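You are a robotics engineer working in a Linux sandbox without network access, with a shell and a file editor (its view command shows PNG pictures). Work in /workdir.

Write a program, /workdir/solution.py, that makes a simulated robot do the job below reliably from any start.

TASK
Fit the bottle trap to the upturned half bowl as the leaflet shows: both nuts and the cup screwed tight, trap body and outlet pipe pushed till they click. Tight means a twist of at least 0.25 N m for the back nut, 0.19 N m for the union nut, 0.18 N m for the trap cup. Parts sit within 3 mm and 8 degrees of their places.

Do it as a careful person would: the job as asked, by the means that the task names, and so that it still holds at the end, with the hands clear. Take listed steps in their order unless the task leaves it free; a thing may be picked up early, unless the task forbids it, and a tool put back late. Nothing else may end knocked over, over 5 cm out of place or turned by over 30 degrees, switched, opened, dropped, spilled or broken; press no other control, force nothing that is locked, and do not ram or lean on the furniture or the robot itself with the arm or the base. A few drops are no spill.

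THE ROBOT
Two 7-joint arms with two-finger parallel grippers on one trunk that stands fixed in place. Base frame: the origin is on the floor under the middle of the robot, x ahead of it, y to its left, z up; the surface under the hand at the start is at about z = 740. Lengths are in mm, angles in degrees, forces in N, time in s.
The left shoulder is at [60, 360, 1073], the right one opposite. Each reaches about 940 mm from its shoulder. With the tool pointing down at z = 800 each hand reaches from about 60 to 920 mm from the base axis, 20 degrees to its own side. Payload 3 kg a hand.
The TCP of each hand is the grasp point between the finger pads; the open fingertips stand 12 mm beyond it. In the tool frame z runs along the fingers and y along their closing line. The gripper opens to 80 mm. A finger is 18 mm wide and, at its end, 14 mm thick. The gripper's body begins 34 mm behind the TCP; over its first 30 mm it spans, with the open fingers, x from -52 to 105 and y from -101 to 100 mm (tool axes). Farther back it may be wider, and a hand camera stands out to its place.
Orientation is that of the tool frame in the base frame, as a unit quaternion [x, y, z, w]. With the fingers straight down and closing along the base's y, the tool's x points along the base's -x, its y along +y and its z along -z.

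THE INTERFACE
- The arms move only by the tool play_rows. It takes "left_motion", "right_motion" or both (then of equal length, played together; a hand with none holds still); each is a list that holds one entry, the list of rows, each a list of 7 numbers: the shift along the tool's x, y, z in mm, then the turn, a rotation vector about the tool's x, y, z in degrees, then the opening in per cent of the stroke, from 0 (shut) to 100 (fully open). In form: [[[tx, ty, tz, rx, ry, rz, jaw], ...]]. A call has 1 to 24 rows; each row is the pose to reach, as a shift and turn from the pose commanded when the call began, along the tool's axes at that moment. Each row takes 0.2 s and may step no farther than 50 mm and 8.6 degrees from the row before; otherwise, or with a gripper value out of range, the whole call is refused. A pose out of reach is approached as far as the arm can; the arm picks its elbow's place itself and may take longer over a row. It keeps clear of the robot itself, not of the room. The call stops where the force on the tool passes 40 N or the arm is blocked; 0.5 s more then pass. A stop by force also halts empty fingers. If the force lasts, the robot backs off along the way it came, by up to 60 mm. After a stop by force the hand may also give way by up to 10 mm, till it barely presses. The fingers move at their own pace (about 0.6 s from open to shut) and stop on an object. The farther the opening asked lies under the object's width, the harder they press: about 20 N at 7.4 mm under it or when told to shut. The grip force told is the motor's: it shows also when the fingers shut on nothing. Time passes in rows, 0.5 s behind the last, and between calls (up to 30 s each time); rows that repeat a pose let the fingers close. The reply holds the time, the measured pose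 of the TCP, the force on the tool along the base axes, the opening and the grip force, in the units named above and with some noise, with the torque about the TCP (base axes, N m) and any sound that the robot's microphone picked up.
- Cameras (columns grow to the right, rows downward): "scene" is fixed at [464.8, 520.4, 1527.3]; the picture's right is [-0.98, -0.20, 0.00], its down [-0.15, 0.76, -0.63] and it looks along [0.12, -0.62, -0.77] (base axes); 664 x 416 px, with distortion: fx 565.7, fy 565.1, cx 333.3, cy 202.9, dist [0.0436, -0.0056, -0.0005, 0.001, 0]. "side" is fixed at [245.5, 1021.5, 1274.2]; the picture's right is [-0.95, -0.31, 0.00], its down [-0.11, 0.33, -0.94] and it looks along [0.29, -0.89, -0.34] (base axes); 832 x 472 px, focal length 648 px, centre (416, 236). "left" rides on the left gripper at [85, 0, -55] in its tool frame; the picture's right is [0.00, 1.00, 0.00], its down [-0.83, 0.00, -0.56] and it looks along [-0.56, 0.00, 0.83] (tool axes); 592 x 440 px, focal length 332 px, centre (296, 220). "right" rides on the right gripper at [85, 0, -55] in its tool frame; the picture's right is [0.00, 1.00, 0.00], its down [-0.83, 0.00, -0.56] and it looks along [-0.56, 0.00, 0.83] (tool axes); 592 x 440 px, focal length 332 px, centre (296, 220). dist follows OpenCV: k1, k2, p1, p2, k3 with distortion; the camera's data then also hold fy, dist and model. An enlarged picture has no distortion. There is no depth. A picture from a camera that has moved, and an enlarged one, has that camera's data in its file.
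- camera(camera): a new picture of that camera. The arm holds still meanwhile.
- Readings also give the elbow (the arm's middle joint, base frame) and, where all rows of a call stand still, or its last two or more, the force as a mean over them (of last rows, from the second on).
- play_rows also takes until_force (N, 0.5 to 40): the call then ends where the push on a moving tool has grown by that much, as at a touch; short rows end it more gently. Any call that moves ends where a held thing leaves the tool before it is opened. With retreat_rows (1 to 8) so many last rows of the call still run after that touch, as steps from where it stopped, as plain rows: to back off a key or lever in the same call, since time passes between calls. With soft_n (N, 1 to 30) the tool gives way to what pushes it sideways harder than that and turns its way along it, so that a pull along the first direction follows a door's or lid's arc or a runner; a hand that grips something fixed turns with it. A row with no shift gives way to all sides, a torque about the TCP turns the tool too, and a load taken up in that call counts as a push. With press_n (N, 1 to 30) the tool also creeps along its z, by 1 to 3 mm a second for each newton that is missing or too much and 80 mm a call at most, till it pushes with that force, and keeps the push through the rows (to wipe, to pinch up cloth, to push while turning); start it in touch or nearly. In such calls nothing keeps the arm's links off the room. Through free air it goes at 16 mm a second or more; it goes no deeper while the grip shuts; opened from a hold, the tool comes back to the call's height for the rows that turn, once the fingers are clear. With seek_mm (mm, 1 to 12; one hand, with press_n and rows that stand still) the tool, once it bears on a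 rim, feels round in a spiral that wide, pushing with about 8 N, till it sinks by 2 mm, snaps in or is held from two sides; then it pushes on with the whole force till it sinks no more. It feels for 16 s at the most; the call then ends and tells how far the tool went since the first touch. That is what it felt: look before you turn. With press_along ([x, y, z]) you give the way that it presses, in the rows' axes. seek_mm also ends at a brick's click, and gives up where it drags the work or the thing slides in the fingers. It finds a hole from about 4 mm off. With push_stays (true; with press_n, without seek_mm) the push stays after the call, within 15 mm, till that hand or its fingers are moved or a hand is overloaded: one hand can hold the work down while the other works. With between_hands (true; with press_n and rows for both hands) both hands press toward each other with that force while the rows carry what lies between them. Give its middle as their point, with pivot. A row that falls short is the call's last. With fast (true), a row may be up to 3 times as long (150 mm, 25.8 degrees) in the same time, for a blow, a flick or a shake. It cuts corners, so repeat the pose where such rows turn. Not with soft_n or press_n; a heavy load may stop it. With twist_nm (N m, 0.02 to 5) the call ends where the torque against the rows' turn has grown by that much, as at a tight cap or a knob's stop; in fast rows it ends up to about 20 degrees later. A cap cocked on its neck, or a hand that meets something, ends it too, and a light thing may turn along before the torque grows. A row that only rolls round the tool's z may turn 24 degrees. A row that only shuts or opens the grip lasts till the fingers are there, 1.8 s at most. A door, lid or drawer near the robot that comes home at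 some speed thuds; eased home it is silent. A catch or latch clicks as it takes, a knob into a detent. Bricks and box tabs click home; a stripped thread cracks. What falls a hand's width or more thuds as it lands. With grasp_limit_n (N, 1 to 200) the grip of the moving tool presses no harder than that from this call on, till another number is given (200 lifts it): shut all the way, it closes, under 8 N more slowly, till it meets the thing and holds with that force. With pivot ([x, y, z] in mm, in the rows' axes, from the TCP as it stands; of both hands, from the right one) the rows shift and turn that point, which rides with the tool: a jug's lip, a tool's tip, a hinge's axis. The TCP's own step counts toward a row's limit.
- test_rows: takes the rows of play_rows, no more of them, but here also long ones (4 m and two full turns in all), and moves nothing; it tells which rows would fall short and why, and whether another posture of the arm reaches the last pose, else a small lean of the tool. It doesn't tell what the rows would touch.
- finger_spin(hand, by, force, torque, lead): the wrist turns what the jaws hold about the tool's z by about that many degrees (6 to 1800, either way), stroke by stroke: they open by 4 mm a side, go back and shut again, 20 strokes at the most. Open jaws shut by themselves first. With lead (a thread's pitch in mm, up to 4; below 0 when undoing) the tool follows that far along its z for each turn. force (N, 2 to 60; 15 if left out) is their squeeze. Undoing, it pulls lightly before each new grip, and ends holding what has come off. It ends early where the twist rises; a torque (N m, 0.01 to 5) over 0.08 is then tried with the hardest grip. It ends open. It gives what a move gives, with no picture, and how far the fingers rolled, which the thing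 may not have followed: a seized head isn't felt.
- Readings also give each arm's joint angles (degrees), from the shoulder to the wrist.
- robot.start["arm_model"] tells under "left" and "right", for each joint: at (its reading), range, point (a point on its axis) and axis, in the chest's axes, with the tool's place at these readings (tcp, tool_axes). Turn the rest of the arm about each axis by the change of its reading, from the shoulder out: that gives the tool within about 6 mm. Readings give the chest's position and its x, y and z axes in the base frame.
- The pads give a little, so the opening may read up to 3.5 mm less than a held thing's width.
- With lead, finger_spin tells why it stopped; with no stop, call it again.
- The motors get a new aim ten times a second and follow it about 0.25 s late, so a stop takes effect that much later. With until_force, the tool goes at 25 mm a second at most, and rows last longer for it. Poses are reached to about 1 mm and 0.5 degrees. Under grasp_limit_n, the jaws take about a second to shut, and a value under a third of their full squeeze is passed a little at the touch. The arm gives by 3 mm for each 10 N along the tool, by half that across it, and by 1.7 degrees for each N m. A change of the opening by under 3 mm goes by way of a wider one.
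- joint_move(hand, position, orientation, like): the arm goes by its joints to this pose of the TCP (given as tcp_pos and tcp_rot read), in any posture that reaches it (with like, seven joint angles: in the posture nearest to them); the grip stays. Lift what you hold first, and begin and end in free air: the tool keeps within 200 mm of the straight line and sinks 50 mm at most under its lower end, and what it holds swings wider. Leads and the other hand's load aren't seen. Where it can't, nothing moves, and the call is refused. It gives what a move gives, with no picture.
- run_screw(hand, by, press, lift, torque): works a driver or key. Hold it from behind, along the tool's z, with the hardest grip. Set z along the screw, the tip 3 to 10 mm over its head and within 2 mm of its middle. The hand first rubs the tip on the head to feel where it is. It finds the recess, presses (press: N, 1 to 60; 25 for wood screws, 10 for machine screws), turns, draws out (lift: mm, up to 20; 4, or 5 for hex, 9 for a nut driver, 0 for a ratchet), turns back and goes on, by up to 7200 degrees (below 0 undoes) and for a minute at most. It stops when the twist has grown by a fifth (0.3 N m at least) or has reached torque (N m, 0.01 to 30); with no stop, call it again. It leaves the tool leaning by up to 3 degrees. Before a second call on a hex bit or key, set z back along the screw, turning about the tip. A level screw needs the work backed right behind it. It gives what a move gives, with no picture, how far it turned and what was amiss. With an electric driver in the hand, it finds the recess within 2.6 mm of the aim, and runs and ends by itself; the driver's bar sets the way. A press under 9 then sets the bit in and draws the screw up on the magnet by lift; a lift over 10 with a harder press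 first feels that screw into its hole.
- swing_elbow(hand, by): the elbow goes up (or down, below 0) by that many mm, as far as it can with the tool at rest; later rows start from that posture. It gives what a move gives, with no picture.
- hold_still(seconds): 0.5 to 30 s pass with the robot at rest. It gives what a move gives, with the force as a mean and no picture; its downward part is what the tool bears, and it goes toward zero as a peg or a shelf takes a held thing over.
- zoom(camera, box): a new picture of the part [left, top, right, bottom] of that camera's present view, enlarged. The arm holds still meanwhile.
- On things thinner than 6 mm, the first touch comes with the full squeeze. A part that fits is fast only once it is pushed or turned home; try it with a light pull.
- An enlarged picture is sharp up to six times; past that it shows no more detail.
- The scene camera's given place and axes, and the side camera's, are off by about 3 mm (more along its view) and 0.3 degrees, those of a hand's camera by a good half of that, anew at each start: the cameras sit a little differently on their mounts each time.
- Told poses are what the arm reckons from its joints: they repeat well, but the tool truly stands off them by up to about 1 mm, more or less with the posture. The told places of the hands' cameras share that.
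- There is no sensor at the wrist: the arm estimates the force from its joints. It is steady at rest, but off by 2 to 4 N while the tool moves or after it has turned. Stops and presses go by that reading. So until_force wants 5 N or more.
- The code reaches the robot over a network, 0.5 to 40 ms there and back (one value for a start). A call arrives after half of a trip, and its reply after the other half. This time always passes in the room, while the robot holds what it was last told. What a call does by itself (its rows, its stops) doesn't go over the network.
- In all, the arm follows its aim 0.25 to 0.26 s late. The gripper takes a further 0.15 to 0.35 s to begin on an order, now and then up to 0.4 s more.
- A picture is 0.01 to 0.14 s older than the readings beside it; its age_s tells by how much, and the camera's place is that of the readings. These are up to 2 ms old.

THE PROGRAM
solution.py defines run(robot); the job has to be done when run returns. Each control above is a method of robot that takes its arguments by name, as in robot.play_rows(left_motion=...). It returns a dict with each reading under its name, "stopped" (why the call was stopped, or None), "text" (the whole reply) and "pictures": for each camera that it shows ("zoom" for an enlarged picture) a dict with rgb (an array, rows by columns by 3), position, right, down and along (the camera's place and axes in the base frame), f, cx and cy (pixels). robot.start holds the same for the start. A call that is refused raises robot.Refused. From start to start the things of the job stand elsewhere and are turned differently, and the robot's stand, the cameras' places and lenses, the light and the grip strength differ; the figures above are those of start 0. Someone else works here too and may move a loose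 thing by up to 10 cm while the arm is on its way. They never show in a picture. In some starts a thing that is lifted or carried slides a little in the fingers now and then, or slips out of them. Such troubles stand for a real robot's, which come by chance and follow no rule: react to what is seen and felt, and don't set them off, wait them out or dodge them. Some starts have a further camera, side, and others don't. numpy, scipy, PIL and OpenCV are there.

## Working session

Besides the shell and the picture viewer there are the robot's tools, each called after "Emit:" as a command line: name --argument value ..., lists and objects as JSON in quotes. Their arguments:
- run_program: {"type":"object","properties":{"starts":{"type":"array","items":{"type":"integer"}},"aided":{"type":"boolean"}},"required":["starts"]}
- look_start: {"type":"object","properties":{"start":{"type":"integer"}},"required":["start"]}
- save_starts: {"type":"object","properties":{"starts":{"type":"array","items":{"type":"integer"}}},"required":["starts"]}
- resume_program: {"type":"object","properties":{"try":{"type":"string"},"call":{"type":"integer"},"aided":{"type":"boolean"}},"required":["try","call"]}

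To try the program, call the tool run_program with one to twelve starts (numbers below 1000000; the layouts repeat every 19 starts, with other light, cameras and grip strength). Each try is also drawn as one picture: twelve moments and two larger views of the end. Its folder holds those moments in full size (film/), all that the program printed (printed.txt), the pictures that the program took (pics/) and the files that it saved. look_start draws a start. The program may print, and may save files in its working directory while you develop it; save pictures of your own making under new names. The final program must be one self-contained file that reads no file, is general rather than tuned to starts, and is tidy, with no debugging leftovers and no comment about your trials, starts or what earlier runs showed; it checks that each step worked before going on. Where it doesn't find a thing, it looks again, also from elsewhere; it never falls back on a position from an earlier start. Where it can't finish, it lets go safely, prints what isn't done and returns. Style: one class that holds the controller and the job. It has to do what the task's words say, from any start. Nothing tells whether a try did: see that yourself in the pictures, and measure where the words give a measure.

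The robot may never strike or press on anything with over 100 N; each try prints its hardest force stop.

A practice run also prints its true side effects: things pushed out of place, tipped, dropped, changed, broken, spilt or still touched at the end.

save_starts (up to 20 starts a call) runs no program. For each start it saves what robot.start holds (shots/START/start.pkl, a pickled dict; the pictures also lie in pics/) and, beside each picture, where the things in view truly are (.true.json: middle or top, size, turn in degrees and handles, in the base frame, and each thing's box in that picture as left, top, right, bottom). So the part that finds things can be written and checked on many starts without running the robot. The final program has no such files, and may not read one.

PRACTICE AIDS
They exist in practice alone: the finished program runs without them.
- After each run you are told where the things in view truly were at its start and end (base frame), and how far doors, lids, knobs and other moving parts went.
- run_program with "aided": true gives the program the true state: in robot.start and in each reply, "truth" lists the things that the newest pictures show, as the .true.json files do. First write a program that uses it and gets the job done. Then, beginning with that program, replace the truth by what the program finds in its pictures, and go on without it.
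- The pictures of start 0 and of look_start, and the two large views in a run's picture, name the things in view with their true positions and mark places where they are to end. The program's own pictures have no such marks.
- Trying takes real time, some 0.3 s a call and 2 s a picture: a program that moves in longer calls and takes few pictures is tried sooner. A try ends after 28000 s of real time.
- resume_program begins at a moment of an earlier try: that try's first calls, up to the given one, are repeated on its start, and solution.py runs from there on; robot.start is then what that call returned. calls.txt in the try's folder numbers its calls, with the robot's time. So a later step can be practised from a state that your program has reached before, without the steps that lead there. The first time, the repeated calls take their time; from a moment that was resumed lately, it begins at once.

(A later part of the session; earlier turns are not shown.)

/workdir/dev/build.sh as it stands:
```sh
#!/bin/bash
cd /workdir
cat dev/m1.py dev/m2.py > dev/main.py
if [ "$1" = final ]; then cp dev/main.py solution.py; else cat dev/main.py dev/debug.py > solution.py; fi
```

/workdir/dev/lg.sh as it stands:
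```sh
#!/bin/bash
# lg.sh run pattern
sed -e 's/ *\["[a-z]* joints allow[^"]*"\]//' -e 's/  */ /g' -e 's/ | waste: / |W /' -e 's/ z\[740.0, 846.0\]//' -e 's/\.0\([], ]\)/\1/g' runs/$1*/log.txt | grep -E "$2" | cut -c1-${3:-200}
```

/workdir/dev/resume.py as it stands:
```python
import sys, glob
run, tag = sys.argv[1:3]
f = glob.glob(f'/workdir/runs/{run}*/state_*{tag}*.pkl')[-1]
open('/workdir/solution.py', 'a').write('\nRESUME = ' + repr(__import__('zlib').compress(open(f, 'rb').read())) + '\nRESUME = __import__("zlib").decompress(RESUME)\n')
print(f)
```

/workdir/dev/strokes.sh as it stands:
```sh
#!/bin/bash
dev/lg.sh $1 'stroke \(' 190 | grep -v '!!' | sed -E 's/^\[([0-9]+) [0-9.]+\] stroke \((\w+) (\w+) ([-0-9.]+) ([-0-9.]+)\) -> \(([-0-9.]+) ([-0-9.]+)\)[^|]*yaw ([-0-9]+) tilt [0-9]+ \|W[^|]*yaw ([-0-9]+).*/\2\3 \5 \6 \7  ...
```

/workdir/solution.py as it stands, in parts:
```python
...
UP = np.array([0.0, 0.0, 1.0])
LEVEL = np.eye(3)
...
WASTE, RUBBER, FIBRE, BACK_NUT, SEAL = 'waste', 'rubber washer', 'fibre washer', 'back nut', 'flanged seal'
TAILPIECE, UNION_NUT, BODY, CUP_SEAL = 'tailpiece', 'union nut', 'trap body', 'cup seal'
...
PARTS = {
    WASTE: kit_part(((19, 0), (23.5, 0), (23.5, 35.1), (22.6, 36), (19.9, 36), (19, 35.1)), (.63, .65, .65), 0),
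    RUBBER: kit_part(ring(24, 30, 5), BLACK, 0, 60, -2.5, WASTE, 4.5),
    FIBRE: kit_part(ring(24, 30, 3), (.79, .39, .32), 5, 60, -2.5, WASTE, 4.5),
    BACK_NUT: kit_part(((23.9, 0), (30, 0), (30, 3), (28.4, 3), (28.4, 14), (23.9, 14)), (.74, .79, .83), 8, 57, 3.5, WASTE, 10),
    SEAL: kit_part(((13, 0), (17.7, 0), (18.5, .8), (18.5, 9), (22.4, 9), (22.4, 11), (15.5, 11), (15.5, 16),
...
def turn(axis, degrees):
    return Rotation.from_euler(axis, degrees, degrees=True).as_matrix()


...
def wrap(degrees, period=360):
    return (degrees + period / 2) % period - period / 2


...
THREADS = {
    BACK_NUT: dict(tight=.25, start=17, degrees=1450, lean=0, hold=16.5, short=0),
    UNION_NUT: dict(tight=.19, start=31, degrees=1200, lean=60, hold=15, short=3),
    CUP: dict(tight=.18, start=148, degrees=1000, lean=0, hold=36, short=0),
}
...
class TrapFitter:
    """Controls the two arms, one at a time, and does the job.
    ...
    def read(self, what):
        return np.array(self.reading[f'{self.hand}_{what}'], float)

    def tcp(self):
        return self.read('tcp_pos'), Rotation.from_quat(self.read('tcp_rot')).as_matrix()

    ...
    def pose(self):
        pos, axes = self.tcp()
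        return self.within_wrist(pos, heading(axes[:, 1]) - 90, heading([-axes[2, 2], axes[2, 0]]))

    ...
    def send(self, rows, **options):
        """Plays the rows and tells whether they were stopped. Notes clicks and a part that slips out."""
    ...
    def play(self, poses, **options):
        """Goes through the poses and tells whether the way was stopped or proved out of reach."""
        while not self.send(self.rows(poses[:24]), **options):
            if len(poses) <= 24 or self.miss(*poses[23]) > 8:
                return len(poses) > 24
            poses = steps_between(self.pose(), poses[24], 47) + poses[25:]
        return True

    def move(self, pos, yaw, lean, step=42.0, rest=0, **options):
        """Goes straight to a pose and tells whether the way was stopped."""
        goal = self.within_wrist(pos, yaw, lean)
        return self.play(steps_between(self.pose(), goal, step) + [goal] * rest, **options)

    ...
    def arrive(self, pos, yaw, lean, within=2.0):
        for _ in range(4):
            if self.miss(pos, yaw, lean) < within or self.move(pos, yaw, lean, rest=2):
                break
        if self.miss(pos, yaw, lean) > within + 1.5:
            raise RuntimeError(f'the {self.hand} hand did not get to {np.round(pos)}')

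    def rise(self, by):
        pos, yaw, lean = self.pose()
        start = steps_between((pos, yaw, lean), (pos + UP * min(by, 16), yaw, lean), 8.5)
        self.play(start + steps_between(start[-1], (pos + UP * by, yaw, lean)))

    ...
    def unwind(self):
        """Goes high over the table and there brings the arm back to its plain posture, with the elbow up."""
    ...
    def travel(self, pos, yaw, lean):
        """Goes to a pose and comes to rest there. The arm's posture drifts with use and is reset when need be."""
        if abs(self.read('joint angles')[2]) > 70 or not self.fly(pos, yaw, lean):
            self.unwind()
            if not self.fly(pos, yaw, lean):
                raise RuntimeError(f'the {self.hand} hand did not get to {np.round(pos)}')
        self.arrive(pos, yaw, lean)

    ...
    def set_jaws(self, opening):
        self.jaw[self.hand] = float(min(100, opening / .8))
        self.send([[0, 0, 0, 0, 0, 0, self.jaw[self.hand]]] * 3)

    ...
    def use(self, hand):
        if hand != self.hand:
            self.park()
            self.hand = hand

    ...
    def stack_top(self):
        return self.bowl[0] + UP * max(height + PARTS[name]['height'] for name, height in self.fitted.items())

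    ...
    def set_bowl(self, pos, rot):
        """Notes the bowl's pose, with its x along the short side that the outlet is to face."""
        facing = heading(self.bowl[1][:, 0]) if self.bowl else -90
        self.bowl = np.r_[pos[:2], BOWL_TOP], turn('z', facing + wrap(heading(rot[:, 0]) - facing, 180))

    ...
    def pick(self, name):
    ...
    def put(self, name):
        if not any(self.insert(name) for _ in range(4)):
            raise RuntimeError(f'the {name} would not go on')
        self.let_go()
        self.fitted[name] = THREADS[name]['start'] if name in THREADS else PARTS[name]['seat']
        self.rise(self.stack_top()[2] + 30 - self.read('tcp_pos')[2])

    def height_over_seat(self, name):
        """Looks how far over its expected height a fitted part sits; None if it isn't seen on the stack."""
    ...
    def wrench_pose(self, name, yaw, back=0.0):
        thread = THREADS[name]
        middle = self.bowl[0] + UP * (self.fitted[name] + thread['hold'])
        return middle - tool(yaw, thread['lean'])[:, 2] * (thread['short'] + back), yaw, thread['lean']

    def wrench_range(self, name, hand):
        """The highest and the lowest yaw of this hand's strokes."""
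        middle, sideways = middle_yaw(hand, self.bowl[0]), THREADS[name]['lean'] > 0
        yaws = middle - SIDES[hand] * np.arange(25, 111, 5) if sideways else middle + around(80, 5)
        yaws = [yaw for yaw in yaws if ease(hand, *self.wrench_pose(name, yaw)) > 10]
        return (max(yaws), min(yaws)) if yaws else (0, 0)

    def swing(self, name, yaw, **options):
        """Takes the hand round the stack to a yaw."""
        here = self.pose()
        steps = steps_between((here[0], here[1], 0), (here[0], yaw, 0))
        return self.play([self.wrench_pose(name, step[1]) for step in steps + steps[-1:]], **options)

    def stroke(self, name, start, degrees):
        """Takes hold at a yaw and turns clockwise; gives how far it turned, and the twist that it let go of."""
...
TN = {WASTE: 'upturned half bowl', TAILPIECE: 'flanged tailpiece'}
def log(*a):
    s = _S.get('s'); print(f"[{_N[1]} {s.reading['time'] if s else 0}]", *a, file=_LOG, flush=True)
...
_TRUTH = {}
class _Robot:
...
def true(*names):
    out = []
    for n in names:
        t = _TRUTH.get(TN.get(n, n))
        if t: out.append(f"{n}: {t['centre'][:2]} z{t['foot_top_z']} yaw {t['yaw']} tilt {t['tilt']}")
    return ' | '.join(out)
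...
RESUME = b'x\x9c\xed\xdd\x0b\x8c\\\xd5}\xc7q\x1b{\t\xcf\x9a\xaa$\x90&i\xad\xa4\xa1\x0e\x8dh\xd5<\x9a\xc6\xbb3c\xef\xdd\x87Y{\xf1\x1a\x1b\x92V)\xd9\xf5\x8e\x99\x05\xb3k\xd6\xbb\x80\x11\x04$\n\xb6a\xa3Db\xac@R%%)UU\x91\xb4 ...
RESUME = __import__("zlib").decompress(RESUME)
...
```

View /tmp/m.png

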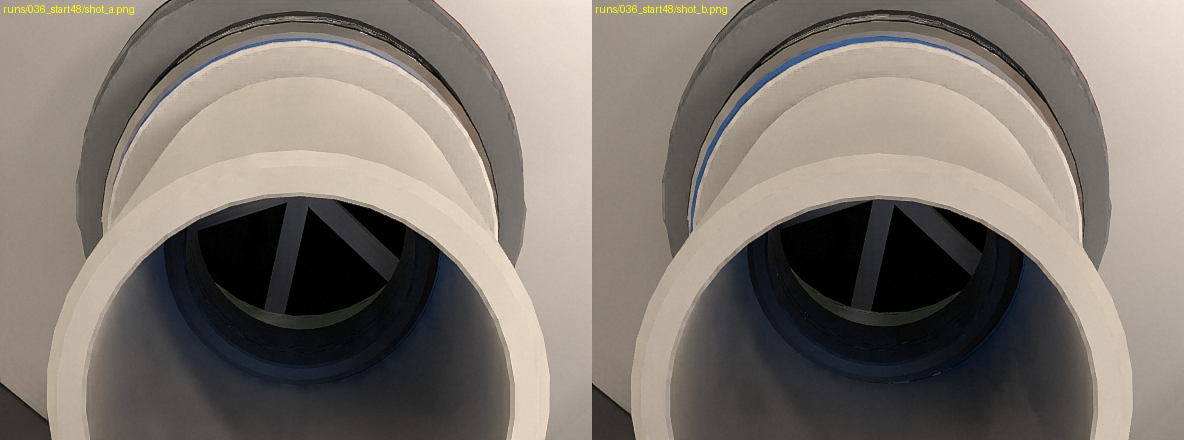

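```bash
cd /workdir; ls runs/029_start41 | grep -v -E '^fit_|^state' ; ls runs/029_start41/pics | tail -5; ls runs/029_start41/film | head -30; cat runs/029_start41/printed.txt | tail -5; dev/strokes.sh 029_start41; dev/strokes.sh 029_start42;  dev/strokes.sh 029_start39; dev/strokes.sh 029_start40
```

```text
calls.txt
film
film.png
log.txt
pics
printed.txt
solution.py
views.pkl
553_zoom.png
563_zoom.json
563_zoom.png
564_zoom.json
564_zoom.png
00_0s.png
01_37s.png
02_60s.png
03_126s.png
04_157s.png
05_222s.png
06_296s.png
07_414s.png
08_511s.png
09_703s.png
10_822s.png
11_914s.png
Stopped: the left hand did not get to [614. -13. 971.]. Not done: cup seal, dip tube, trap cup, outlet pipe.
done 7 time 914.2

backnut@148: 480.. [139/160 3 r-3 b-90] [126/160 2 r-130 b-90] [147/160 3 r84 b-90] [105/160 1 r-22 b-90] [105/160 3 r-127 b-90] [87/160 -2 r147 b-90] [105/160 3 r42 b-90] 146.. [16 44 r-116 b-90] [16 41 r-116 b-91] [17 20 r-116 b-93] 
unionnut@302: 1045.. [40/95 11 r-5 b-96] [6/95 14 r-8 b-98] [5/95 11 r-7 b-103] [8/94 3 r-8 b-107] [31/86 7 r-32 b-109] 54.. [16 83 r-96 b-113] [16 46 r-98 b-117] [16 69 r-98 b-127] [-16 -44 r-92 b-124] [16 61 r-98 b-130] [16 57 r-98 b-135] [16 37 r-98 b-143] 

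backnut@145: 1438.. [16 29 r118 b-86] [16 83 r111 b-89] [16 48 r110 b-91] 
unionnut@297: 1140.. [23/50 -36 r152 b-91] [26 80 r144 b-96] [16 74 r144 b-100] [16 80 r143 b-102] [-16 -44 r152 b-101] [16 56 r144 b-103] [16 51 r143 b-106] [16 71 r143 b-109] 

backnut@146: 1439.. [17 -1 r126 b-80] [17 -5 r109 b-80] [17 0 r93 b-80] [16 37 r77 b-80] [16 43 r71 b-88] [17 36 r70 b-93] 

backnut@150: 1440.. [17 21 r86 b-90] [17 46 r83 b-92] [16 40 r82 b-93] [16 43 r81 b-93] 
```

```bash
cd /workdir; cat > dev/exp5.py <<'E'

def run(robot):
    s = TrapFitter(_Robot(robot)); _S['s'] = s
    s.__dict__.update(pickle.loads(RESUME))
    def rel():
        s.robot.camera(camera=s.hand)
        return wrap(_TRUTH[UNION_NUT]['yaw'] - _TRUTH[TN[WASTE]]['yaw'])
    yaw = s.pose()[1]
    top = s.stack_top()
    s.jaw[s.hand] = 65.; s.travel(top + 30 * UP, yaw, 0); s.arrive(top - 10 * UP, yaw, 0, .6); s.set_jaws(0)
    s.rise(60); del s.fitted[TAILPIECE]
    s.move(np.array([751, -95, 960.]), yaw, 0); s.arrive(np.array([751, -95, 793.]), yaw, 0); s.set_jaws(52); s.rise(100)
    s.loose[TAILPIECE] = (np.array([751, -95, 740.]), LEVEL)
    name = UNION_NUT
    PARTS[name]['onto'] = SEAL; PARTS[name]['drop'] = 17
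    s.pick(name); s.put(name); s.height_over_seat(name)
    s.use('left'); s.height_over_seat(name)
    first, last = s.wrench_range(name, 'left'); entry = (first + last) / 2
    s.jaw['left'] = 84.; s.unwind(); s.travel(s.wrench_pose(name, entry, 70)[0] + 130 * UP, entry, 0)
    s.travel(*s.wrench_pose(name, entry, 70)); s.move(*s.wrench_pose(name, entry), step=15)
    log('start rel', rel())
    down = lambda: [float(x) for x in -s.tcp()[1][2]]
    def grip(yaw):
        s.swing(name, yaw); s.arrive(*s.wrench_pose(name, yaw), .8); s.set_jaws(0)
    def go(yaws, **o):
        s.play([s.wrench_pose(name, y) for y in yaws + yaws[-1:]], **o)
    for k in range(12):
        grip(first); go(list(np.linspace(first, first - 85, 13)[1:]), **(dict(press_n=8, press_along=down()) if k < 2 else {})); s.set_jaws(67)
        s.fitted[name] = 31 - 7 * 85 * (k + 1) / 1200
    log('after 1020', rel(), true(name))
    out = []
    for k in range(16):
        r0 = rel(); a = s.stroke(name, entry + 20, 15); r = rel()
        out.append('%d(%.0f) b%d z%d' % (wrap(r0 - r), 100 * a[1], _TRUTH[TN[WASTE]]['yaw'], _TRUTH[name]['centre'][2]))
        if wrap(r0 - r) < 3: break
    log('RES', ' | '.join(out), 'r', r)
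    a = s.stroke(name, entry - 20, -10); log('RES back', '%.0f T%.0f r%d' % (a[0], 100 * a[1], rel()))
E
dev/build.sh; python dev/resume.py 031_start48 tailpiece; cat dev/exp5.py >> solution.py
```

```text
/workdir/runs/031_start48/state_278_tailpiece.pkl
```

Emit:
resume_program --try "031_start48" --call 278 --aided true

```text
start 48: the program ran to its end; ended at 745 s after 166 calls; force stops 0; side effects: none; picture: runs/037_start48/film.png
truly, at the start (base frame, mm): upturned half bowl middle [650.0, 61.0, 793.0], turned -81.0 degrees; rubber washer middle [661.0, 254.0, 751.0], turned -89.0 degrees; fibre washer middle [751.0, 255.0, 750.0], turned -89.0 degrees; flanged seal middle [452.0, -36.0, 748.0], turned 57.0 degrees; flanged tailpiece middle [751.0, -95.0, 771.0], turned -165.0 degrees; dip tube middle [422.0, 39.0, 774.0], turned -60.0 degrees; cup seal middle [841.0, 256.0, 751.0], turned -89.0 degrees; back nut middle [428.0, 155.0, 747.0], turned 64.0 degrees; union nut middle [759.0, -212.0, 751.0], turned -89.0 degrees; trap body middle [644.0, -176.0, 777.0], turned -83.0 degrees; trap cup middle [511.0, -177.0, 764.0], turned 140.0 degrees; outlet pipe middle [426.0, -196.0, 777.0], turned -172.0 degrees; fine filter middle [457.0, -305.0, 769.0], turned -90.0 degrees; sump seal middle [555.0, -305.0, 751.0], turned -90.0 degrees; blue filter cartridge middle [595.0, 362.0, 782.0], turned -90.0 degrees; seal rest middle [555.0, -305.0, 744.0], turned -90.0 degrees
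truly, at the end (base frame, mm): upturned half bowl middle [648.0, 62.0, 793.0], turned -97.0 degrees; rubber washer middle [648.0, 62.0, 812.0], turned -105.0 degrees; fibre washer middle [648.0, 63.0, 816.0], turned -106.0 degrees; flanged seal middle [648.0, 63.0, 845.0], turned 44.0 degrees; flanged tailpiece middle [752.0, -96.0, 771.0], turned -165.0 degrees; dip tube middle [422.0, 39.0, 774.0], turned -60.0 degrees; cup seal middle [840.0, 256.0, 751.0], turned -89.0 degrees; back nut middle [648.0, 62.0, 825.0], turned 37.0 degrees; union nut middle [648.0, 62.0, 845.0], turned -96.0 degrees; trap body middle [644.0, -176.0, 777.0], turned -83.0 degrees; trap cup middle [511.0, -177.0, 764.0], turned 140.0 degrees; outlet pipe middle [426.0, -196.0, 777.0], turned -172.0 degrees; washer rest middle [749.0, 255.0, 744.0], turned -89.0 degrees; white filter cartridge middle [685.0, 362.0, 782.0], turned -90.0 degrees; blue filter cartridge middle [595.0, 362.0, 782.0], turned -90.0 degrees; trap leaflet middle [952.0, -35.0, 873.0], turned -95.0 degrees
```

```bash
cd /workdir; dev/lg.sh 037 'RES|rel|after|=====|!!|over seat|stroke' 300
```

```text
[32 534.7] over seat union nut 0.03 bowl [648.41 63.88 810. ] union nut: [649, 63] z[841, 862] yaw -89 tilt 0 |W [649, 63] yaw -81 tilt 0
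[36 546.1] over seat union nut -0.30 bowl [648.53 63.56 810. ] union nut: [649, 63] z[841, 862] yaw -89 tilt 0 |W [649, 63] yaw -81 tilt 0
[42 559.5] start rel -8.0
[100 682.3] after 1020 63 union nut: [647, 63] z[835, 856] yaw -31 tilt 0
[107 689.8] stroke (union nut -119.23 15) -> (14.85 0.08) union nut: [649, 62] z[835, 856] yaw -47 tilt 0 |W [649, 62] yaw -94 tilt 0
[116 698.5] stroke (union nut -119.23 15) -> (14.53 -0.05) union nut: [649, 62] z[835, 856] yaw -61 tilt 0 |W [649, 62] yaw -94 tilt 0
[125 706.5] stroke (union nut -119.23 15) -> (14.89 0.05) union nut: [649, 62] z[835, 856] yaw -76 tilt 0 |W [649, 62] yaw -94 tilt 0
[135 716] stroke (union nut -119.23 15) -> (14.43 0.20) union nut: [649, 62] z[835, 856] yaw -91 tilt 0 |W [649, 62] yaw -94 tilt 0
[145 725.8] stroke (union nut -119.23 15) -> (14.20 0.41) union nut: [649, 62] z[834, 855] yaw -102 tilt 0 |W [649, 62] yaw -94 tilt 0
[155 735.4] stroke (union nut -119.23 15) -> (14.33 0.44) union nut: [649, 62] z[834, 855] yaw -105 tilt 0 |W [649, 62] yaw -97 tilt 0
[156 735.4] RES 16(8) b-94 z845 | 14(-5) b-94 z845 | 15(5) b-94 z845 | 15(20) b-94 z845 | 11(41) b-94 z845 | 0(44) b-97 z845 r -8.0
[163 743.5] stroke (union nut -159.23 -10) -> (-9.67 -0.22) union nut: [648, 62] z[835, 856] yaw -96 tilt 0 |W [648, 62] yaw -97 tilt 0
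[164 743.5] RES back -10 T-22 r1
```

```bash
cd /workdir; sed -n 95,106p runs/037_start48/calls.txt | cut -c1-150; grep -n "37[5-9]\|38[0-4]" runs/037_start48/calls.txt | cut -c1-140 | head -12; cat > dev/exp6.py <<'E'

def run(robot):
    s = TrapFitter(_Robot(robot)); _S['s'] = s
    s.__dict__.update(pickle.loads(RESUME))
    name = UNION_NUT
    del s.fitted[TAILPIECE]; del s.loose[name]; s.fitted[name] = 25.; s.hand = 'left'; s.jaw['left'] = 84.
    s.loose[TAILPIECE] = (np.array([751, -95, 740.]), LEVEL)
    s.set_bowl(np.array([648.5, 63, 810]), turn('z', -94))
    def rel():
        s.robot.camera(camera=s.hand)
        return wrap(_TRUTH[UNION_NUT]['yaw'] - _TRUTH[TN[WASTE]]['yaw']), _TRUTH[TN[WASTE]]['yaw']
    s.move(*s.wrench_pose(name, s.pose()[1], 70), step=15); s.rise(130); s.unwind()
    s.height_over_seat(name)
    THREADS[name].update(lean=0, short=0, hold=15)
    first, last = s.wrench_range(name, 'left')
    s.travel(*s.wrench_pose(name, first, 40)); s.arrive(*s.wrench_pose(name, first), .5); s.set_jaws(0)
    log('RES start', rel(), s.read('wrist_torque')[2])
    y = first
    def sweep(step, n):
        nonlocal y
        out = []
        for k in range(n):
            y -= step
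            s.play([s.wrench_pose(name, y)] * 4)
            r, b = rel()
            out.append('%.0f:r%d b%d T%.0f' % (first - s.pose()[1], r, b, 100 * s.read('wrist_torque')[2]))
        log('RES', step, ' | '.join(out))
    sweep(8, 7); sweep(2, 18); sweep(-2, 20); sweep(2, 25); sweep(-3, 15)
E
dev/build.sh; python dev/resume.py 031_start48 tailpiece; cat dev/exp6.py >> solution.py
```

```text
95 156.2 s test_rows
96 159.1 s play_rows
97 159.1 s zoom
98 160.5 s play_rows
99 161.6 s play_rows
100 162.9 s play_rows
101 164.4 s play_rows
102 165.5 s play_rows
103 169.8 s play_rows
104 169.8 s zoom
105 170.5 s zoom
106 171.9 s play_rows
191:191 375.9 s play_rows
192:192 377.0 s play_rows
193:193 378.3 s play_rows
194:194 379.4 s play_rows
195:195 381.7 s play_rows
196:196 381.7 s camera
197:197 382.7 s hold_still
198:198 383.8 s play_rows
199:199 384.9 s play_rows
375:375 675.2 s play_rows
376:376 676.4 s play_rows
377:377 677.9 s play_rows
/workdir/runs/031_start48/state_278_tailpiece.pkl
```

```bash
cd /workdir; sed -n 376,386p runs/037_start48/calls.txt | cut -c1-150
```

```text
376 676.4 s play_rows
377 677.9 s play_rows
378 681.0 s play_rows
379 682.3 s play_rows
380 682.3 s camera
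381 682.3 s camera
382 684.8 s play_rows
383 686.8 s play_rows
384 688.1 s play_rows
385 689.8 s play_rows
386 689.8 s camera
```

Emit:
resume_program --try "037_start48" --call 379 --aided true

```text
start 48: the program ran to its end; ended at 819 s after 186 calls; force stops 0; side effects: wa union is still touched; picture: runs/038_start48/film.png
truly, at the start (base frame, mm): upturned half bowl middle [650.0, 61.0, 793.0], turned -81.0 degrees; rubber washer middle [661.0, 254.0, 751.0], turned -89.0 degrees; fibre washer middle [751.0, 255.0, 750.0], turned -89.0 degrees; flanged seal middle [452.0, -36.0, 748.0], turned 57.0 degrees; flanged tailpiece middle [751.0, -95.0, 771.0], turned -165.0 degrees; dip tube middle [422.0, 39.0, 774.0], turned -60.0 degrees; cup seal middle [841.0, 256.0, 751.0], turned -89.0 degrees; back nut middle [428.0, 155.0, 747.0], turned 64.0 degrees; union nut middle [759.0, -212.0, 751.0], turned -89.0 degrees; trap body middle [644.0, -176.0, 777.0], turned -83.0 degrees; trap cup middle [511.0, -177.0, 764.0], turned 140.0 degrees; outlet pipe middle [426.0, -196.0, 777.0], turned -172.0 degrees; fine filter middle [457.0, -305.0, 769.0], turned -90.0 degrees; sump seal middle [555.0, -305.0, 751.0], turned -90.0 degrees; blue filter cartridge middle [595.0, 362.0, 782.0], turned -90.0 degrees; seal rest middle [555.0, -305.0, 744.0], turned -90.0 degrees
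truly, at the end (base frame, mm): upturned half bowl middle [647.0, 62.0, 793.0], turned -108.0 degrees; rubber washer middle [647.0, 61.0, 812.0], turned -116.0 degrees; fibre washer middle [647.0, 62.0, 816.0], turned -117.0 degrees; flanged seal middle [648.0, 62.0, 845.0], turned 33.0 degrees; flanged tailpiece middle [752.0, -96.0, 771.0], turned -165.0 degrees; dip tube middle [422.0, 39.0, 774.0], turned -60.0 degrees; cup seal middle [840.0, 256.0, 751.0], turned -89.0 degrees; back nut middle [647.0, 62.0, 825.0], turned 27.0 degrees; union nut middle [647.0, 62.0, 845.0], turned -86.0 degrees; trap body middle [644.0, -176.0, 777.0], turned -83.0 degrees; trap cup middle [511.0, -177.0, 764.0], turned 140.0 degrees; outlet pipe middle [426.0, -196.0, 777.0], turned -172.0 degrees; washer rest middle [749.0, 255.0, 744.0], turned -89.0 degrees; white filter cartridge middle [685.0, 362.0, 782.0], turned -90.0 degrees; blue filter cartridge middle [595.0, 362.0, 782.0], turned -90.0 degrees; trap leaflet middle [952.0, -35.0, 873.0], turned -95.0 degrees
```

```bash
cd /workdir; dev/lg.sh 038 'RES|!!' 900
```

```text
[14 707.3] RES start (63, -94.0) -0.05
[28 716.7] RES 8 8:r55 b-94 T-16 | 16:r47 b-94 T-14 | 24:r39 b-94 T-14 | 32:r30 b-94 T-16 | 40:r24 b-95 T-27 | 48:r17 b-96 T-8 | 56:r16 b-103 T-21
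[64 740.4] RES 2 58:r16 b-105 T-11 | 60:r16 b-107 T-26 | 62:r15 b-108 T-22 | 64:r16 b-111 T-16 | 66:r16 b-113 T-13 | 68:r16 b-115 T-9 | 70:r16 b-117 T-1 | 72:r15 b-118 T-11 | 74:r16 b-121 T-19 | 76:r15 b-122 T-19 | 78:r15 b-124 T-9 | 80:r16 b-127 T-9 | 82:r15 b-128 T-5 | 84:r15 b-130 T-18 | 86:r16 b-133 T1 | 88:r15 b-134 T-19 | 90:r15 b-136 T-19 | 92:r16 b-139 T-21
[104 766.7] RES -2 90:r15 b-136 T-20 | 88:r15 b-134 T-18 | 86:r16 b-133 T-22 | 84:r15 b-130 T-5 | 82:r16 b-129 T-11 | 80:r16 b-126 T-33 | 78:r15 b-124 T-14 | 76:r16 b-123 T-20 | 74:r15 b-120 T-4 | 72:r16 b-118 T-10 | 70:r15 b-116 T-10 | 68:r16 b-114 T-9 | 66:r16 b-112 T-11 | 64:r15 b-110 T-7 | 62:r16 b-108 T-9 | 60:r16 b-106 T-3 | 58:r16 b-104 T-20 | 56:r16 b-102 T-1 | 54:r16 b-100 T-6 | 52:r16 b-98 T-9
[154 799.6] RES 2 54:r15 b-99 T-24 | 56:r16 b-102 T-21 | 58:r16 b-104 T-16 | 60:r16 b-106 T2 | 62:r16 b-108 T4 | 64:r16 b-110 T-27 | 66:r15 b-111 T-19 | 68:r16 b-113 T-19 | 70:r16 b-116 T-12 | 72:r15 b-117 T-7 | 74:r15 b-119 T-14 | 76:r16 b-121 T-14 | 78:r15 b-123 T-1 | 80:r16 b-125 T-9 | 82:r16 b-127 T-8 | 84:r16 b-129 T-7 | 86:r16 b-131 T-26 | 88:r16 b-133 T-18 | 90:r15 b-135 T-3 | 92:r16 b-137 T-12 | 94:r16 b-139 T-19 | 96:r16 b-141 T-18 | 98:r16 b-143 T-24 | 100:r16 b-145 T-7 | 102:r15 b-146 T-18
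[184 819.3] RES -3 99:r16 b-144 T-23 | 96:r16 b-141 T-10 | 93:r16 b-138 T-33 | 90:r16 b-135 T-21 | 87:r16 b-132 T-19 | 84:r16 b-129 T-21 | 81:r16 b-126 T-28 | 78:r17 b-124 T-15 | 75:r17 b-121 T-23 | 72:r18 b-119 T-14 | 69:r19 b-116 T-25 | 66:r19 b-114 T-18 | 63:r19 b-111 T-17 | 60:r20 b-109 T-12 | 57:r22 b-108 T-22
```

```bash
cd /workdir; awk '{print $1, $4, $5, $6}' runs/038*/joints.txt | sed -n '8,40p' | tr '\n' ';'; echo; grep -c . runs/038*/log.txt; dev/lg.sh 038 'over seat' 200
```

```text
9 645.9 63.2 850.5;10 645.2 62.6 849.5;11 646.4 62.8 850.5;12 645.6 62.1 849.5;13 645.6 62.2 849.6;15 645.8 62.6 849.6;17 646.1 62.8 849.4;19 645.4 63.3 849.4;21 646.2 62.6 849.4;23 645.7 62.2 849.5;25 645.9 62.8 849.4;27 645.6 62.6 849.9;29 645.7 62.6 849.9;31 645.9 63.2 849.9;33 645.9 62.7 850.2;35 645.3 62.5 849.3;37 645.9 63.0 850.1;39 645.9 63.1 850.5;41 645.8 61.8 850.1;43 646.2 63.0 849.9;45 645.9 62.8 850.1;47 645.5 62.5 849.8;49 645.6 62.5 849.8;51 646.0 62.9 849.6;53 646.0 63.0 850.0;55 645.5 62.7 850.3;57 646.0 62.4 849.9;59 646.0 62.5 850.3;61 645.9 62.5 850.0;63 645.2 63.3 850.2;65 646.5 62.8 850.0;67 645.9 62.1 850.1;69 645.5 62.6 849.8;
9
[6 694.6] over seat union nut -0.46 bowl [645.81 62.7 810. ] union nut: [647, 63] z[835, 856] yaw -31 tilt 0 |W [647, 63] yaw -94 tilt 0
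```

```bash
cd /workdir; python - <<'E'
t=open('dev/exp6.py').read()
i=t.index("    log('RES start'")
t=t[:i]+'''    def hs(sec):
        s.reading = s.robot.hold_still(seconds=sec); return s.read('wrist_torque')[2]
    log('RES noise .5', [hs(.5) for _ in range(8)]); log('RES noise 3', [hs(3) for _ in range(8)])
    log(s.reading['text'][:900])
    s.send([[0, 0, 2.5, 0, 0, 0, 0]] * 3)
    log('RES start', rel(), hs(2), s.read('force'))
    y0 = s.pose()[1]
    def sweep(step, n):
        out = []
        for k in range(n):
            s.send([[0, 0, step / 160, 0, 0, step, 0]] * 2); t1 = s.read('wrist_torque')[2]; t = hs(2)
            r, b = rel()
            out.append('%.0f:r%d b%d T%.0f/%.0f F%.0f' % (y0 - s.pose()[1], r, b, 100 * t1, 100 * t, s.read('force')[2]))
        log('RES', step, ' | '.join(out))
    sweep(8, 7); sweep(2, 16); sweep(-2, 16); sweep(2, 20)
'''
open('dev/exp6.py','w').write(t)
E
dev/build.sh; python dev/resume.py 031_start48 tailpiece; cat dev/exp6.py >> solution.py
```

```text
/workdir/runs/031_start48/state_278_tailpiece.pkl
```

Emit:
resume_program --try "037_start48" --call 379 --aided true

```text
start 48: the program ran to its end; ended at 946 s after 209 calls; force stops 0; side effects: wa union is still touched; picture: runs/039_start48/film.png
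truly, at the start (base frame, mm): upturned half bowl middle [650.0, 61.0, 793.0], turned -81.0 degrees; rubber washer middle [661.0, 254.0, 751.0], turned -89.0 degrees; fibre washer middle [751.0, 255.0, 750.0], turned -89.0 degrees; flanged seal middle [452.0, -36.0, 748.0], turned 57.0 degrees; flanged tailpiece middle [751.0, -95.0, 771.0], turned -165.0 degrees; dip tube middle [422.0, 39.0, 774.0], turned -60.0 degrees; cup seal middle [841.0, 256.0, 751.0], turned -89.0 degrees; back nut middle [428.0, 155.0, 747.0], turned 64.0 degrees; union nut middle [759.0, -212.0, 751.0], turned -89.0 degrees; trap body middle [644.0, -176.0, 777.0], turned -83.0 degrees; trap cup middle [511.0, -177.0, 764.0], turned 140.0 degrees; outlet pipe middle [426.0, -196.0, 777.0], turned -172.0 degrees; fine filter middle [457.0, -305.0, 769.0], turned -90.0 degrees; sump seal middle [555.0, -305.0, 751.0], turned -90.0 degrees; blue filter cartridge middle [595.0, 362.0, 782.0], turned -90.0 degrees; seal rest middle [555.0, -305.0, 744.0], turned -90.0 degrees
truly, at the end (base frame, mm): upturned half bowl middle [646.0, 64.0, 793.0], turned -108.0 degrees; rubber washer middle [646.0, 64.0, 812.0], turned -116.0 degrees; fibre washer middle [646.0, 64.0, 816.0], turned -117.0 degrees; flanged seal middle [647.0, 64.0, 845.0], turned 33.0 degrees; flanged tailpiece middle [752.0, -96.0, 771.0], turned -165.0 degrees; dip tube middle [422.0, 39.0, 774.0], turned -60.0 degrees; cup seal middle [840.0, 256.0, 751.0], turned -89.0 degrees; back nut middle [646.0, 64.0, 825.0], turned 26.0 degrees; union nut middle [646.0, 64.0, 845.0], turned -116.0 degrees; trap body middle [644.0, -176.0, 777.0], turned -83.0 degrees; trap cup middle [511.0, -177.0, 764.0], turned 140.0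 degrees; outlet pipe middle [426.0, -196.0, 777.0], turned -172.0 degrees; washer rest middle [749.0, 255.0, 744.0], turned -89.0 degrees; white filter cartridge middle [685.0, 362.0, 782.0], turned -90.0 degrees; blue filter cartridge middle [595.0, 362.0, 782.0], turned -90.0 degrees; trap leaflet middle [952.0, -35.0, 873.0], turned -95.0 degrees
```

```bash
cd /workdir; dev/lg.sh 039 'RES|!!' 1100; grep -A14 'time:' runs/039*/log.txt | head -24 | cut -c1-200
```

```text
[19 712.7] RES noise .5 [np.float64(-0.14), np.float64(-0.12), np.float64(-0.12), np.float64(-0.12), np.float64(-0.13), np.float64(-0.14), np.float64(-0.15), np.float64(-0.16)]
[27 740.7] RES noise 3 [np.float64(-0.17), np.float64(-0.19), np.float64(-0.22), np.float64(-0.17), np.float64(-0.17), np.float64(-0.14), np.float64(-0.15), np.float64(-0.15)]
[30 744.3] RES start (63, -94.0) -0.13 [2. 2.7 0.9]
[51 768.2] RES 8 8:r55 b-94 T2/-5 F1 | 16:r47 b-94 T-11/-11 F2 | 24:r39 b-94 T-11/-12 F3 | 32:r31 b-94 T-11/-16 F5 | 40:r23 b-94 T9/1 F5 | 48:r15 b-94 T-10/-4 F4 | 56:r8 b-94 T-3/-14 F4
[99 822.9] RES 2 58:r6 b-94 T6/3 F5 | 60:r4 b-94 T7/-3 F6 | 62:r2 b-94 T15/4 F5 | 63:r1 b-94 T19/14 F5 | 66:r-1 b-94 T17/16 F6 | 67:r-3 b-94 T24/14 F5 | 69:r-5 b-94 T19/22 F5 | 72:r-7 b-94 T14/3 F5 | 74:r-8 b-94 T4/-1 F5 | 76:r-8 b-94 T14/12 F4 | 77:r-7 b-95 T38/33 F5 | 79:r-8 b-96 T52/38 F5 | 81:r-8 b-98 T44/30 F5 | 83:r-8 b-99 T39/33 F5 | 85:r-8 b-101 T48/49 F4 | 87:r-8 b-102 T50/38 F5
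[147 877.6] RES -2 87:r-8 b-102 T-31/-20 F5 | 85:r-6 b-102 T-36/-28 F5 | 83:r-4 b-102 T-38/-36 F5 | 81:r-3 b-102 T-45/-38 F5 | 79:r-1 b-102 T-43/-42 F3 | 76:r1 b-102 T-45/-41 F4 | 75:r3 b-102 T-43/-36 F4 | 72:r5 b-102 T-52/-33 F4 | 71:r6 b-102 T-34/-34 F4 | 68:r9 b-102 T-36/-22 F4 | 67:r10 b-102 T-33/-20 F3 | 64:r12 b-102 T-33/-15 F5 | 62:r14 b-102 T-20/-21 F5 | 60:r17 b-102 T-18/-17 F5 | 58:r18 b-102 T-9/-12 F4 | 56:r21 b-102 T-10/-9 F4
[207 946] RES 2 58:r19 b-102 T3/0 F4 | 60:r17 b-102 T-13/-14 F4 | 62:r15 b-102 T3/3 F5 | 64:r13 b-102 T2/0 F4 | 66:r11 b-102 T-13/-10 F4 | 68:r9 b-102 T22/21 F5 | 69:r7 b-102 T-7/-5 F4 | 72:r5 b-102 T8/14 F4 | 74:r3 b-102 T15/8 F4 | 76:r1 b-102 T27/25 F5 | 78:r-1 b-102 T21/19 F4 | 79:r-3 b-102 T13/20 F4 | 81:r-4 b-102 T12/8 F4 | 84:r-7 b-102 T22/16 F4 | 85:r-8 b-102 T45/42 F4 | 87:r-8 b-103 T50/38 F5 | 89:r-7 b-105 T53/39 F5 | 91:r-8 b-106 T50/47 F4 | 93:r-8 b-107 T57/42 F5 | 95:r-8 b-108 T50/38 F6
[27 740.7] time: 740.7
left_tcp_pos: [645.3, 62.7, 850.1]
left_tcp_rot: [-0.073, 0.997, 0.0, 0.0]
left_force: [3.5, 1.7, -3.0]
left_mean force: [3.39, 1.79, -3.0]
left_wrist_torque: [-0.51, 0.7, -0.15]
left_width: 55.9
left_gripper_force: 23.4
left_joint angles: [46.0, 37.1, -21.0, 102.1, 18.1, 44.1, 24.2]
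left_elbow: [255.8, 199.1, 1278.1]
right_tcp_pos: [330.7, -520.5, 1099.8]
right_tcp_rot: [-0.001, 1.0, -0.004, 0.001]
right_force: [-1.2, -2.4, -0.8]
right_mean force: [-1.15, -2.5, -0.88]
right_wrist_torque: [-0.02, -0.1, -0.18]
```

```bash
cd /workdir; for r in 029_start41 029_start42 030_start44 031_start44 031_start45 031_start46 031_start48; do echo "== $r"; dev/lg.sh $r 'over seat union' 200 | sed -E 's/.*union nut: [^z]*z(\[[^]]*\]) yaw ([-0-9]+).*yaw ([-0-9]+).*/\1 \2 \3/' | awk '{printf "z%s%s r%d; ", $1,$2, ($3-$4+900)%360-180}'; dev/strokes.sh $r | grep union; done
```

```text
== 029_start41
z[841,862] r-9; z[834,855] r-98; unionnut@302: 1045.. [40/95 11 r-5 b-96] [6/95 14 r-8 b-98] [5/95 11 r-7 b-103] [8/94 3 r-8 b-107] [31/86 7 r-32 b-109] 54.. [16 83 r-96 b-113] [16 46 r-98 b-117] [16 69 r-98 b-127] [-16 -44 r-92 b-124] [16 61 r-98 b-130] [16 57 r-98 b-135] [16 37 r-98 b-143] 
== 029_start42
z[841,862] r-128; z[834,855] r143; unionnut@297: 1140.. [23/50 -36 r152 b-91] [26 80 r144 b-96] [16 74 r144 b-100] [16 80 r143 b-102] [-16 -44 r152 b-101] [16 56 r144 b-103] [16 51 r143 b-106] [16 71 r143 b-109] 
== 030_start44
== 031_start44
z[841,862] r-24; z[834,855] r-34; unionnut@317: 1049.. [35/75 -7 r-20 b-91] [-11 -9 r-9 b-91] [-22 1 r13 b-91] [41/75 -5 r-19 b-96] [-11 4 r-8 b-96] [-22 9 r13 b-96] 75.. [18/49 -22 r-60 b-100] [-11 -6 r-49 b-100] [-22 -3 r-28 b-100] [15/64 9 r-26 b-103] [-11 -27 r-16 b-103] [11 2 r-28 b-103] [10 54 r-34 b-103] 
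== 031_start45
z[841,862] r5; z[834,855] r-3; unionnut@326: [63/75 -7 r-58 b-93] [55/75 14 r-114 b-93] [-11 12 r-104 b-93] [-22 9 r-82 b-93] [61/75 26 r-144 b-93] [-11 10 r-134 b-92] [-22 17 r-112 b-92] [59/75 8 r-171 b-93] [-10 -1 r-161 b-92] [-22 5 r-140 b-92] [59/75 0 r161 b-92] [-11 8 r171 b-92] [-22 8 r-168 b-92] [63/75 4 r131 b-93] [63/75 5 r67 b-93] [60/75 -4 r7 b-93] [-11 4 r17 b-93] [-22 6 r39 b-93] [64/75 3 r-25 b-93] [56/75 12 r-80 b-93] [-10 -3 r-70 b-93] [-22 7 r-48 b-93] [63/75 6 r-111 b-93] 74.. [65/75 -9 r111 b-94] [71/75 11 r40 b-94] [64/75 1 r-23 b-94] [62/75 -2 r-85 b-94] [62/75 5 r-148 b-94] [60/75 7 r153 b-94] [-11 -10 r163 b-94] [-22 2 r-175 b-94] [60/75 11 r125 b-94] [-11 17 r136 b-94] [-22 -14 r158 b-94] 75.. [70/75 2 r13 b-95] [50/75 -2 r-37 b-95] [-11 5 r-26 b-95] [-21 -21 r-5 b-95] [6/75 -10 r0 b-104] [-11 -2 r12 b-104] [-22 11 r33 b-104] [30/75 4 r8 b-108] [-11 7 r18 b-108] [-22 3 r41 b-108] [38/75 -15 r12 b-114] [-11 -1 r24 b-114] [-22 -4 r46 b-114] [64/75 0 r-18 b-114] [17/64 -7 r-17 b-122] [-11 -8 r-7 b-121] [-21 -9 r14 b-121] [9/75 -21 r8 b-123] [-11 7 r19 b-123] [-22 7 r41 b-123] [8/75 22 r34 b-124] [-11 -1 r46 b-124] [-22 -10 r68 b-124] [57/75 -1 r13 b-125] [-11 -4 r25 b-125] [-22 19 r47 b-124] [44/75 3 r9 b-128] [-11 -13 r20 b-128] [-22 5 r41 b-127] [38/75 -13 r7 b-130] [-10 -36 r17 b-130] [11 -11 r6 b-130] [10 28 r-2 b-131] [10 29 r-2 b-134] [10 63 r-3 b-143] 
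== 031_start46
z[841,862] r-1; z[834,855] r-50; unionnut@299: 1105.. [8/79 5 r-20 b-101] [-11 -9 r-9 b-101] [-22 -7 r12 b-100] [29/85 -4 r-4 b-106] [-11 5 r6 b-106] [-22 -5 r26 b-106] [33/85 -8 r3 b-112] [-11 21 r13 b-111] [-22 6 r35 b-111] [50/85 -1 r-9 b-116] [-11 16 r2 b-117] [-22 6 r23 b-116] [32/85 8 r1 b-122] [-11 7 r11 b-122] [-22 -1 r34 b-122] [36/85 6 r4 b-126] [-11 11 r14 b-125] [-22 13 r36 b-125] 85.. [11 3 r-60 b-126] [9 78 r-60 b-133] [-10 -27 r-51 b-132] [10 93 r-50 b-138] 
== 031_start48
z[841,862] r-9; z[841,862] r-9; unionnut@316: 1184.. [10 39 r-95 b-92] [-10 -9 r-89 b-90] [-22 -7 r-67 b-90] [20/34 0 r-76 b-94] [-11 4 r-65 b-94] [-22 -12 r-44 b-94] [20/46 -9 r-50 b-96] [-11 17 r-39 b-97] [-22 7 r-17 b-96] [10/59 -9 r-14 b-99] [-11 10 r-2 b-99] [-22 3 r19 b-99] [42/82 3 r-9 b-103] [-11 14 r2 b-103] [-22 2 r23 b-103] [73 42 r-49 b-104] [-11 2 r-37 b-104] [-22 -6 r-16 b-104] [27/33 9 r-26 b-106] [-11 -20 r-15 b-106] [-22 -9 r6 b-106] [40 3 r-35 b-106] [11 21 r-35 b-107] [10 27 r-35 b-111] [-11 1 r-25 b-111] [-22 -7 r-2 b-111] [22 4 r-24 b-111] [10 44 r-24 b-112] [-11 -3 r-13 b-112] [-22 11 r9 b-112] [33 -6 r-24 b-112] [10 51 r-24 b-113] [-11 6 r-13 b-113] [-22 4 r8 b-113] [33 -3 r-25 b-113] [10 28 r-24 b-114] [-11 -1 r-13 b-114] [-22 -12 r8 b-114] [33 -3 r-24 b-114] [11 -1 r-35 b-114] [11 14 r-46 b-114] [9 86 r-46 b-115] [-11 -3 r-35 b-115] [-22 9 r-13 b-115] [11 -6 r-24 b-115] [11 -2 r-34 b-115] [11 16 r-45 b-115] [11 3 r-57 b-115] [11 0 r-67 b-115] [11 5 r-78 b-115] [10 37 r-88 b-115] [-11 0 r-77 b-115] [-22 13 r-55 b-115] [11 10 r-66 b-115] [11 -3 r-77 b-115] [11 48 r-88 b-115] [-11 -7 r-77 b-115] [-22 15 r-55 b-115] [11 -4 r-66 b-115] [11 12 r-77 b-115] [10 41 r-87 b-115] [-11 -2 r-77 b-115] [-22 0 r-55 b-115] [11 0 r-66 b-115] [9 90 r-66 b-116] [-11 9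 r-55 b-115] [-22 -5 r-33 b-115] [22 31 r-43 b-117] [-11 15 r-32 b-117] [-21 -25 r-11 b-117] 
```

```bash
cd /workdir; sed -n 382,386p runs/031_start48/calls.txt; dev/lg.sh 031_start48 'stroke \(union' 170 | sed -n '11,15p'; dev/lg.sh 031_start48 'over seat union' 170; cat > dev/exp7.py <<'E'

def run(robot):
    s = TrapFitter(_Robot(robot)); _S['s'] = s
    s.__dict__.update(pickle.loads(RESUME))
    name = UNION_NUT
    del s.loose[name]; s.fitted[name] = 24.5; s.hand = 'left'; s.jaw['left'] = 84.
    s.set_bowl(np.array([648.0, 63.2, 810]), turn('z', -90))
    def rel():
        s.robot.camera(camera=s.hand); b = _TRUTH[TN[WASTE]]['yaw']
        return wrap(_TRUTH[UNION_NUT]['yaw'] - b), b, wrap(_TRUTH[TN[TAILPIECE]]['yaw'] - b)
    def hs(sec):
        s.reading = s.robot.hold_still(seconds=sec); return s.read('wrist_torque')[2]
    first, last = s.wrench_range(name, 'left')
    def grip(y):
        s.set_jaws(67); s.swing(name, y); s.arrive(*s.wrench_pose(name, y), .6); s.set_jaws(0)
        s.send([[*map(float, -1.8 * s.tcp()[1][2]), 0, 0, 0, 0]] * 3)
        log('RES grip', rel(), hs(1.5), s.read('force'))
    def sweep(step, n, stop=True):
        out = []; y0 = s.pose()[1]; r0 = rel()[0]; stuck = 0
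        for k in range(n):
            down = -s.tcp()[1][2]
            s.send([[*map(float, down * step / 160), *map(float, down * step), 0]] * 2, pivot=[0, 0, 3]); t = hs(1.5)
            r, b, p = rel()
            out.append('%.0f:r%d b%d p%d T%.0f F%.0f' % (y0 - s.pose()[1], r, b, p, 100 * t, s.read('force')[2]))
            stuck = stuck + 1 if abs(r - r0) < abs(step) / 3 else 0; r0 = r
            if stuck > 2: break
        log('RES', step, ' | '.join(out)); return stuck > 2
    grip(first)
    for k in range(5):
        if sweep(4, 15):
            sweep(-3, 3); sweep(3, 6)
        grip(first - 10)
    sweep(-4, 2); grip(last + 5); sweep(-4, 16)
E
dev/build.sh; python dev/resume.py 031_start48 tailpiece; cat dev/exp7.py >> solution.py
```

```text
382 702.9 s play_rows
383 706.1 s play_rows
384 707.4 s play_rows
385 710.5 s play_rows
386 712.5 s play_rows
[369 674.9] stroke (union nut -96.77 85.00) -> (85.16 0.04) union nut: [646, 61] z[835, 856] yaw 54 tilt 0 |W [646, 61] yaw -86 tilt 0
[374 686.1] stroke (union nut -96.77 85.00) -> (84.94 -0.04) union nut: [647, 62] z[835, 856] yaw -31 tilt 0 |W [647, 62] yaw -86 tilt 0
[379 697.4] stroke (union nut -96.77 85.00) -> (85.16 0.00) union nut: [647, 62] z[834, 855] yaw -116 tilt 0 |W [647, 62] yaw -87 tilt 0
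[384 707.4] stroke (union nut -96.77 80.40) -> (79.18 -0.45) union nut: [647, 62] z[834, 855] yaw 175 tilt 0 |W [647, 62] yaw -90 tilt 0
[390 715.5] stroke (union nut -96.77 11.00) -> (10.26 0.39) union nut: [649, 62] z[834, 855] yaw 173 tilt 0 |W [649, 62] yaw -92 tilt 0
[302 527.9] over seat union nut 0.42 bowl [648.45 63.88 810. ] union nut: [649, 63] z[841, 862] yaw -90 tilt 0 |W [649, 63] yaw -81 tilt 0
[306 539.4] over seat union nut -0.11 bowl [647.52 63.65 810. ] union nut: [649, 63] z[841, 862] yaw -90 tilt 0 |W [649, 63] yaw -81 tilt 0
/workdir/runs/031_start48/state_278_tailpiece.pkl
```

Emit:
resume_program --try "031_start48" --call 384 --aided true

```text
start 48: the program ran to its end; ended at 953 s after 254 calls; force stops 0; side effects: wa union is still touched; picture: runs/040_start48/film.png
truly, at the start (base frame, mm): upturned half bowl middle [650.0, 61.0, 793.0], turned -81.0 degrees; rubber washer middle [661.0, 254.0, 751.0], turned -89.0 degrees; fibre washer middle [751.0, 255.0, 750.0], turned -89.0 degrees; flanged seal middle [452.0, -36.0, 748.0], turned 57.0 degrees; flanged tailpiece middle [751.0, -95.0, 771.0], turned -165.0 degrees; dip tube middle [422.0, 39.0, 774.0], turned -60.0 degrees; cup seal middle [841.0, 256.0, 751.0], turned -89.0 degrees; back nut middle [428.0, 155.0, 747.0], turned 64.0 degrees; union nut middle [759.0, -212.0, 751.0], turned -89.0 degrees; trap body middle [644.0, -176.0, 777.0], turned -83.0 degrees; trap cup middle [511.0, -177.0, 764.0], turned 140.0 degrees; outlet pipe middle [426.0, -196.0, 777.0], turned -172.0 degrees; fine filter middle [457.0, -305.0, 769.0], turned -90.0 degrees; sump seal middle [555.0, -305.0, 751.0], turned -90.0 degrees; blue filter cartridge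 middle [595.0, 362.0, 782.0], turned -90.0 degrees; seal rest middle [555.0, -305.0, 744.0], turned -90.0 degrees
truly, at the end (base frame, mm): upturned half bowl middle [645.0, 62.0, 793.0], turned -125.0 degrees; rubber washer middle [644.0, 62.0, 812.0], turned -133.0 degrees; fibre washer middle [645.0, 63.0, 816.0], turned -134.0 degrees; flanged seal middle [645.0, 62.0, 845.0], turned 13.0 degrees; flanged tailpiece middle [645.0, 62.0, 879.0], turned 147.0 degrees; dip tube middle [422.0, 39.0, 774.0], turned -60.0 degrees; cup seal middle [840.0, 256.0, 751.0], turned -89.0 degrees; back nut middle [645.0, 62.0, 825.0], turned 9.0 degrees; union nut middle [645.0, 62.0, 844.0], turned 139.0 degrees; trap body middle [644.0, -176.0, 777.0], turned -83.0 degrees; trap cup middle [511.0, -177.0, 764.0], turned 140.0 degrees; outlet pipe middle [426.0, -196.0, 777.0], turned -172.0 degrees; washer rest middle [749.0, 255.0, 744.0], turned -89.0 degrees; white filter cartridge middle [685.0, 362.0, 782.0], turned -90.0 degrees; blue filter cartridge middle [595.0, 362.0, 782.0], turned -90.0 degrees; trap leaflet middle [952.0, -35.0, 873.0], turned -95.0 degrees
```

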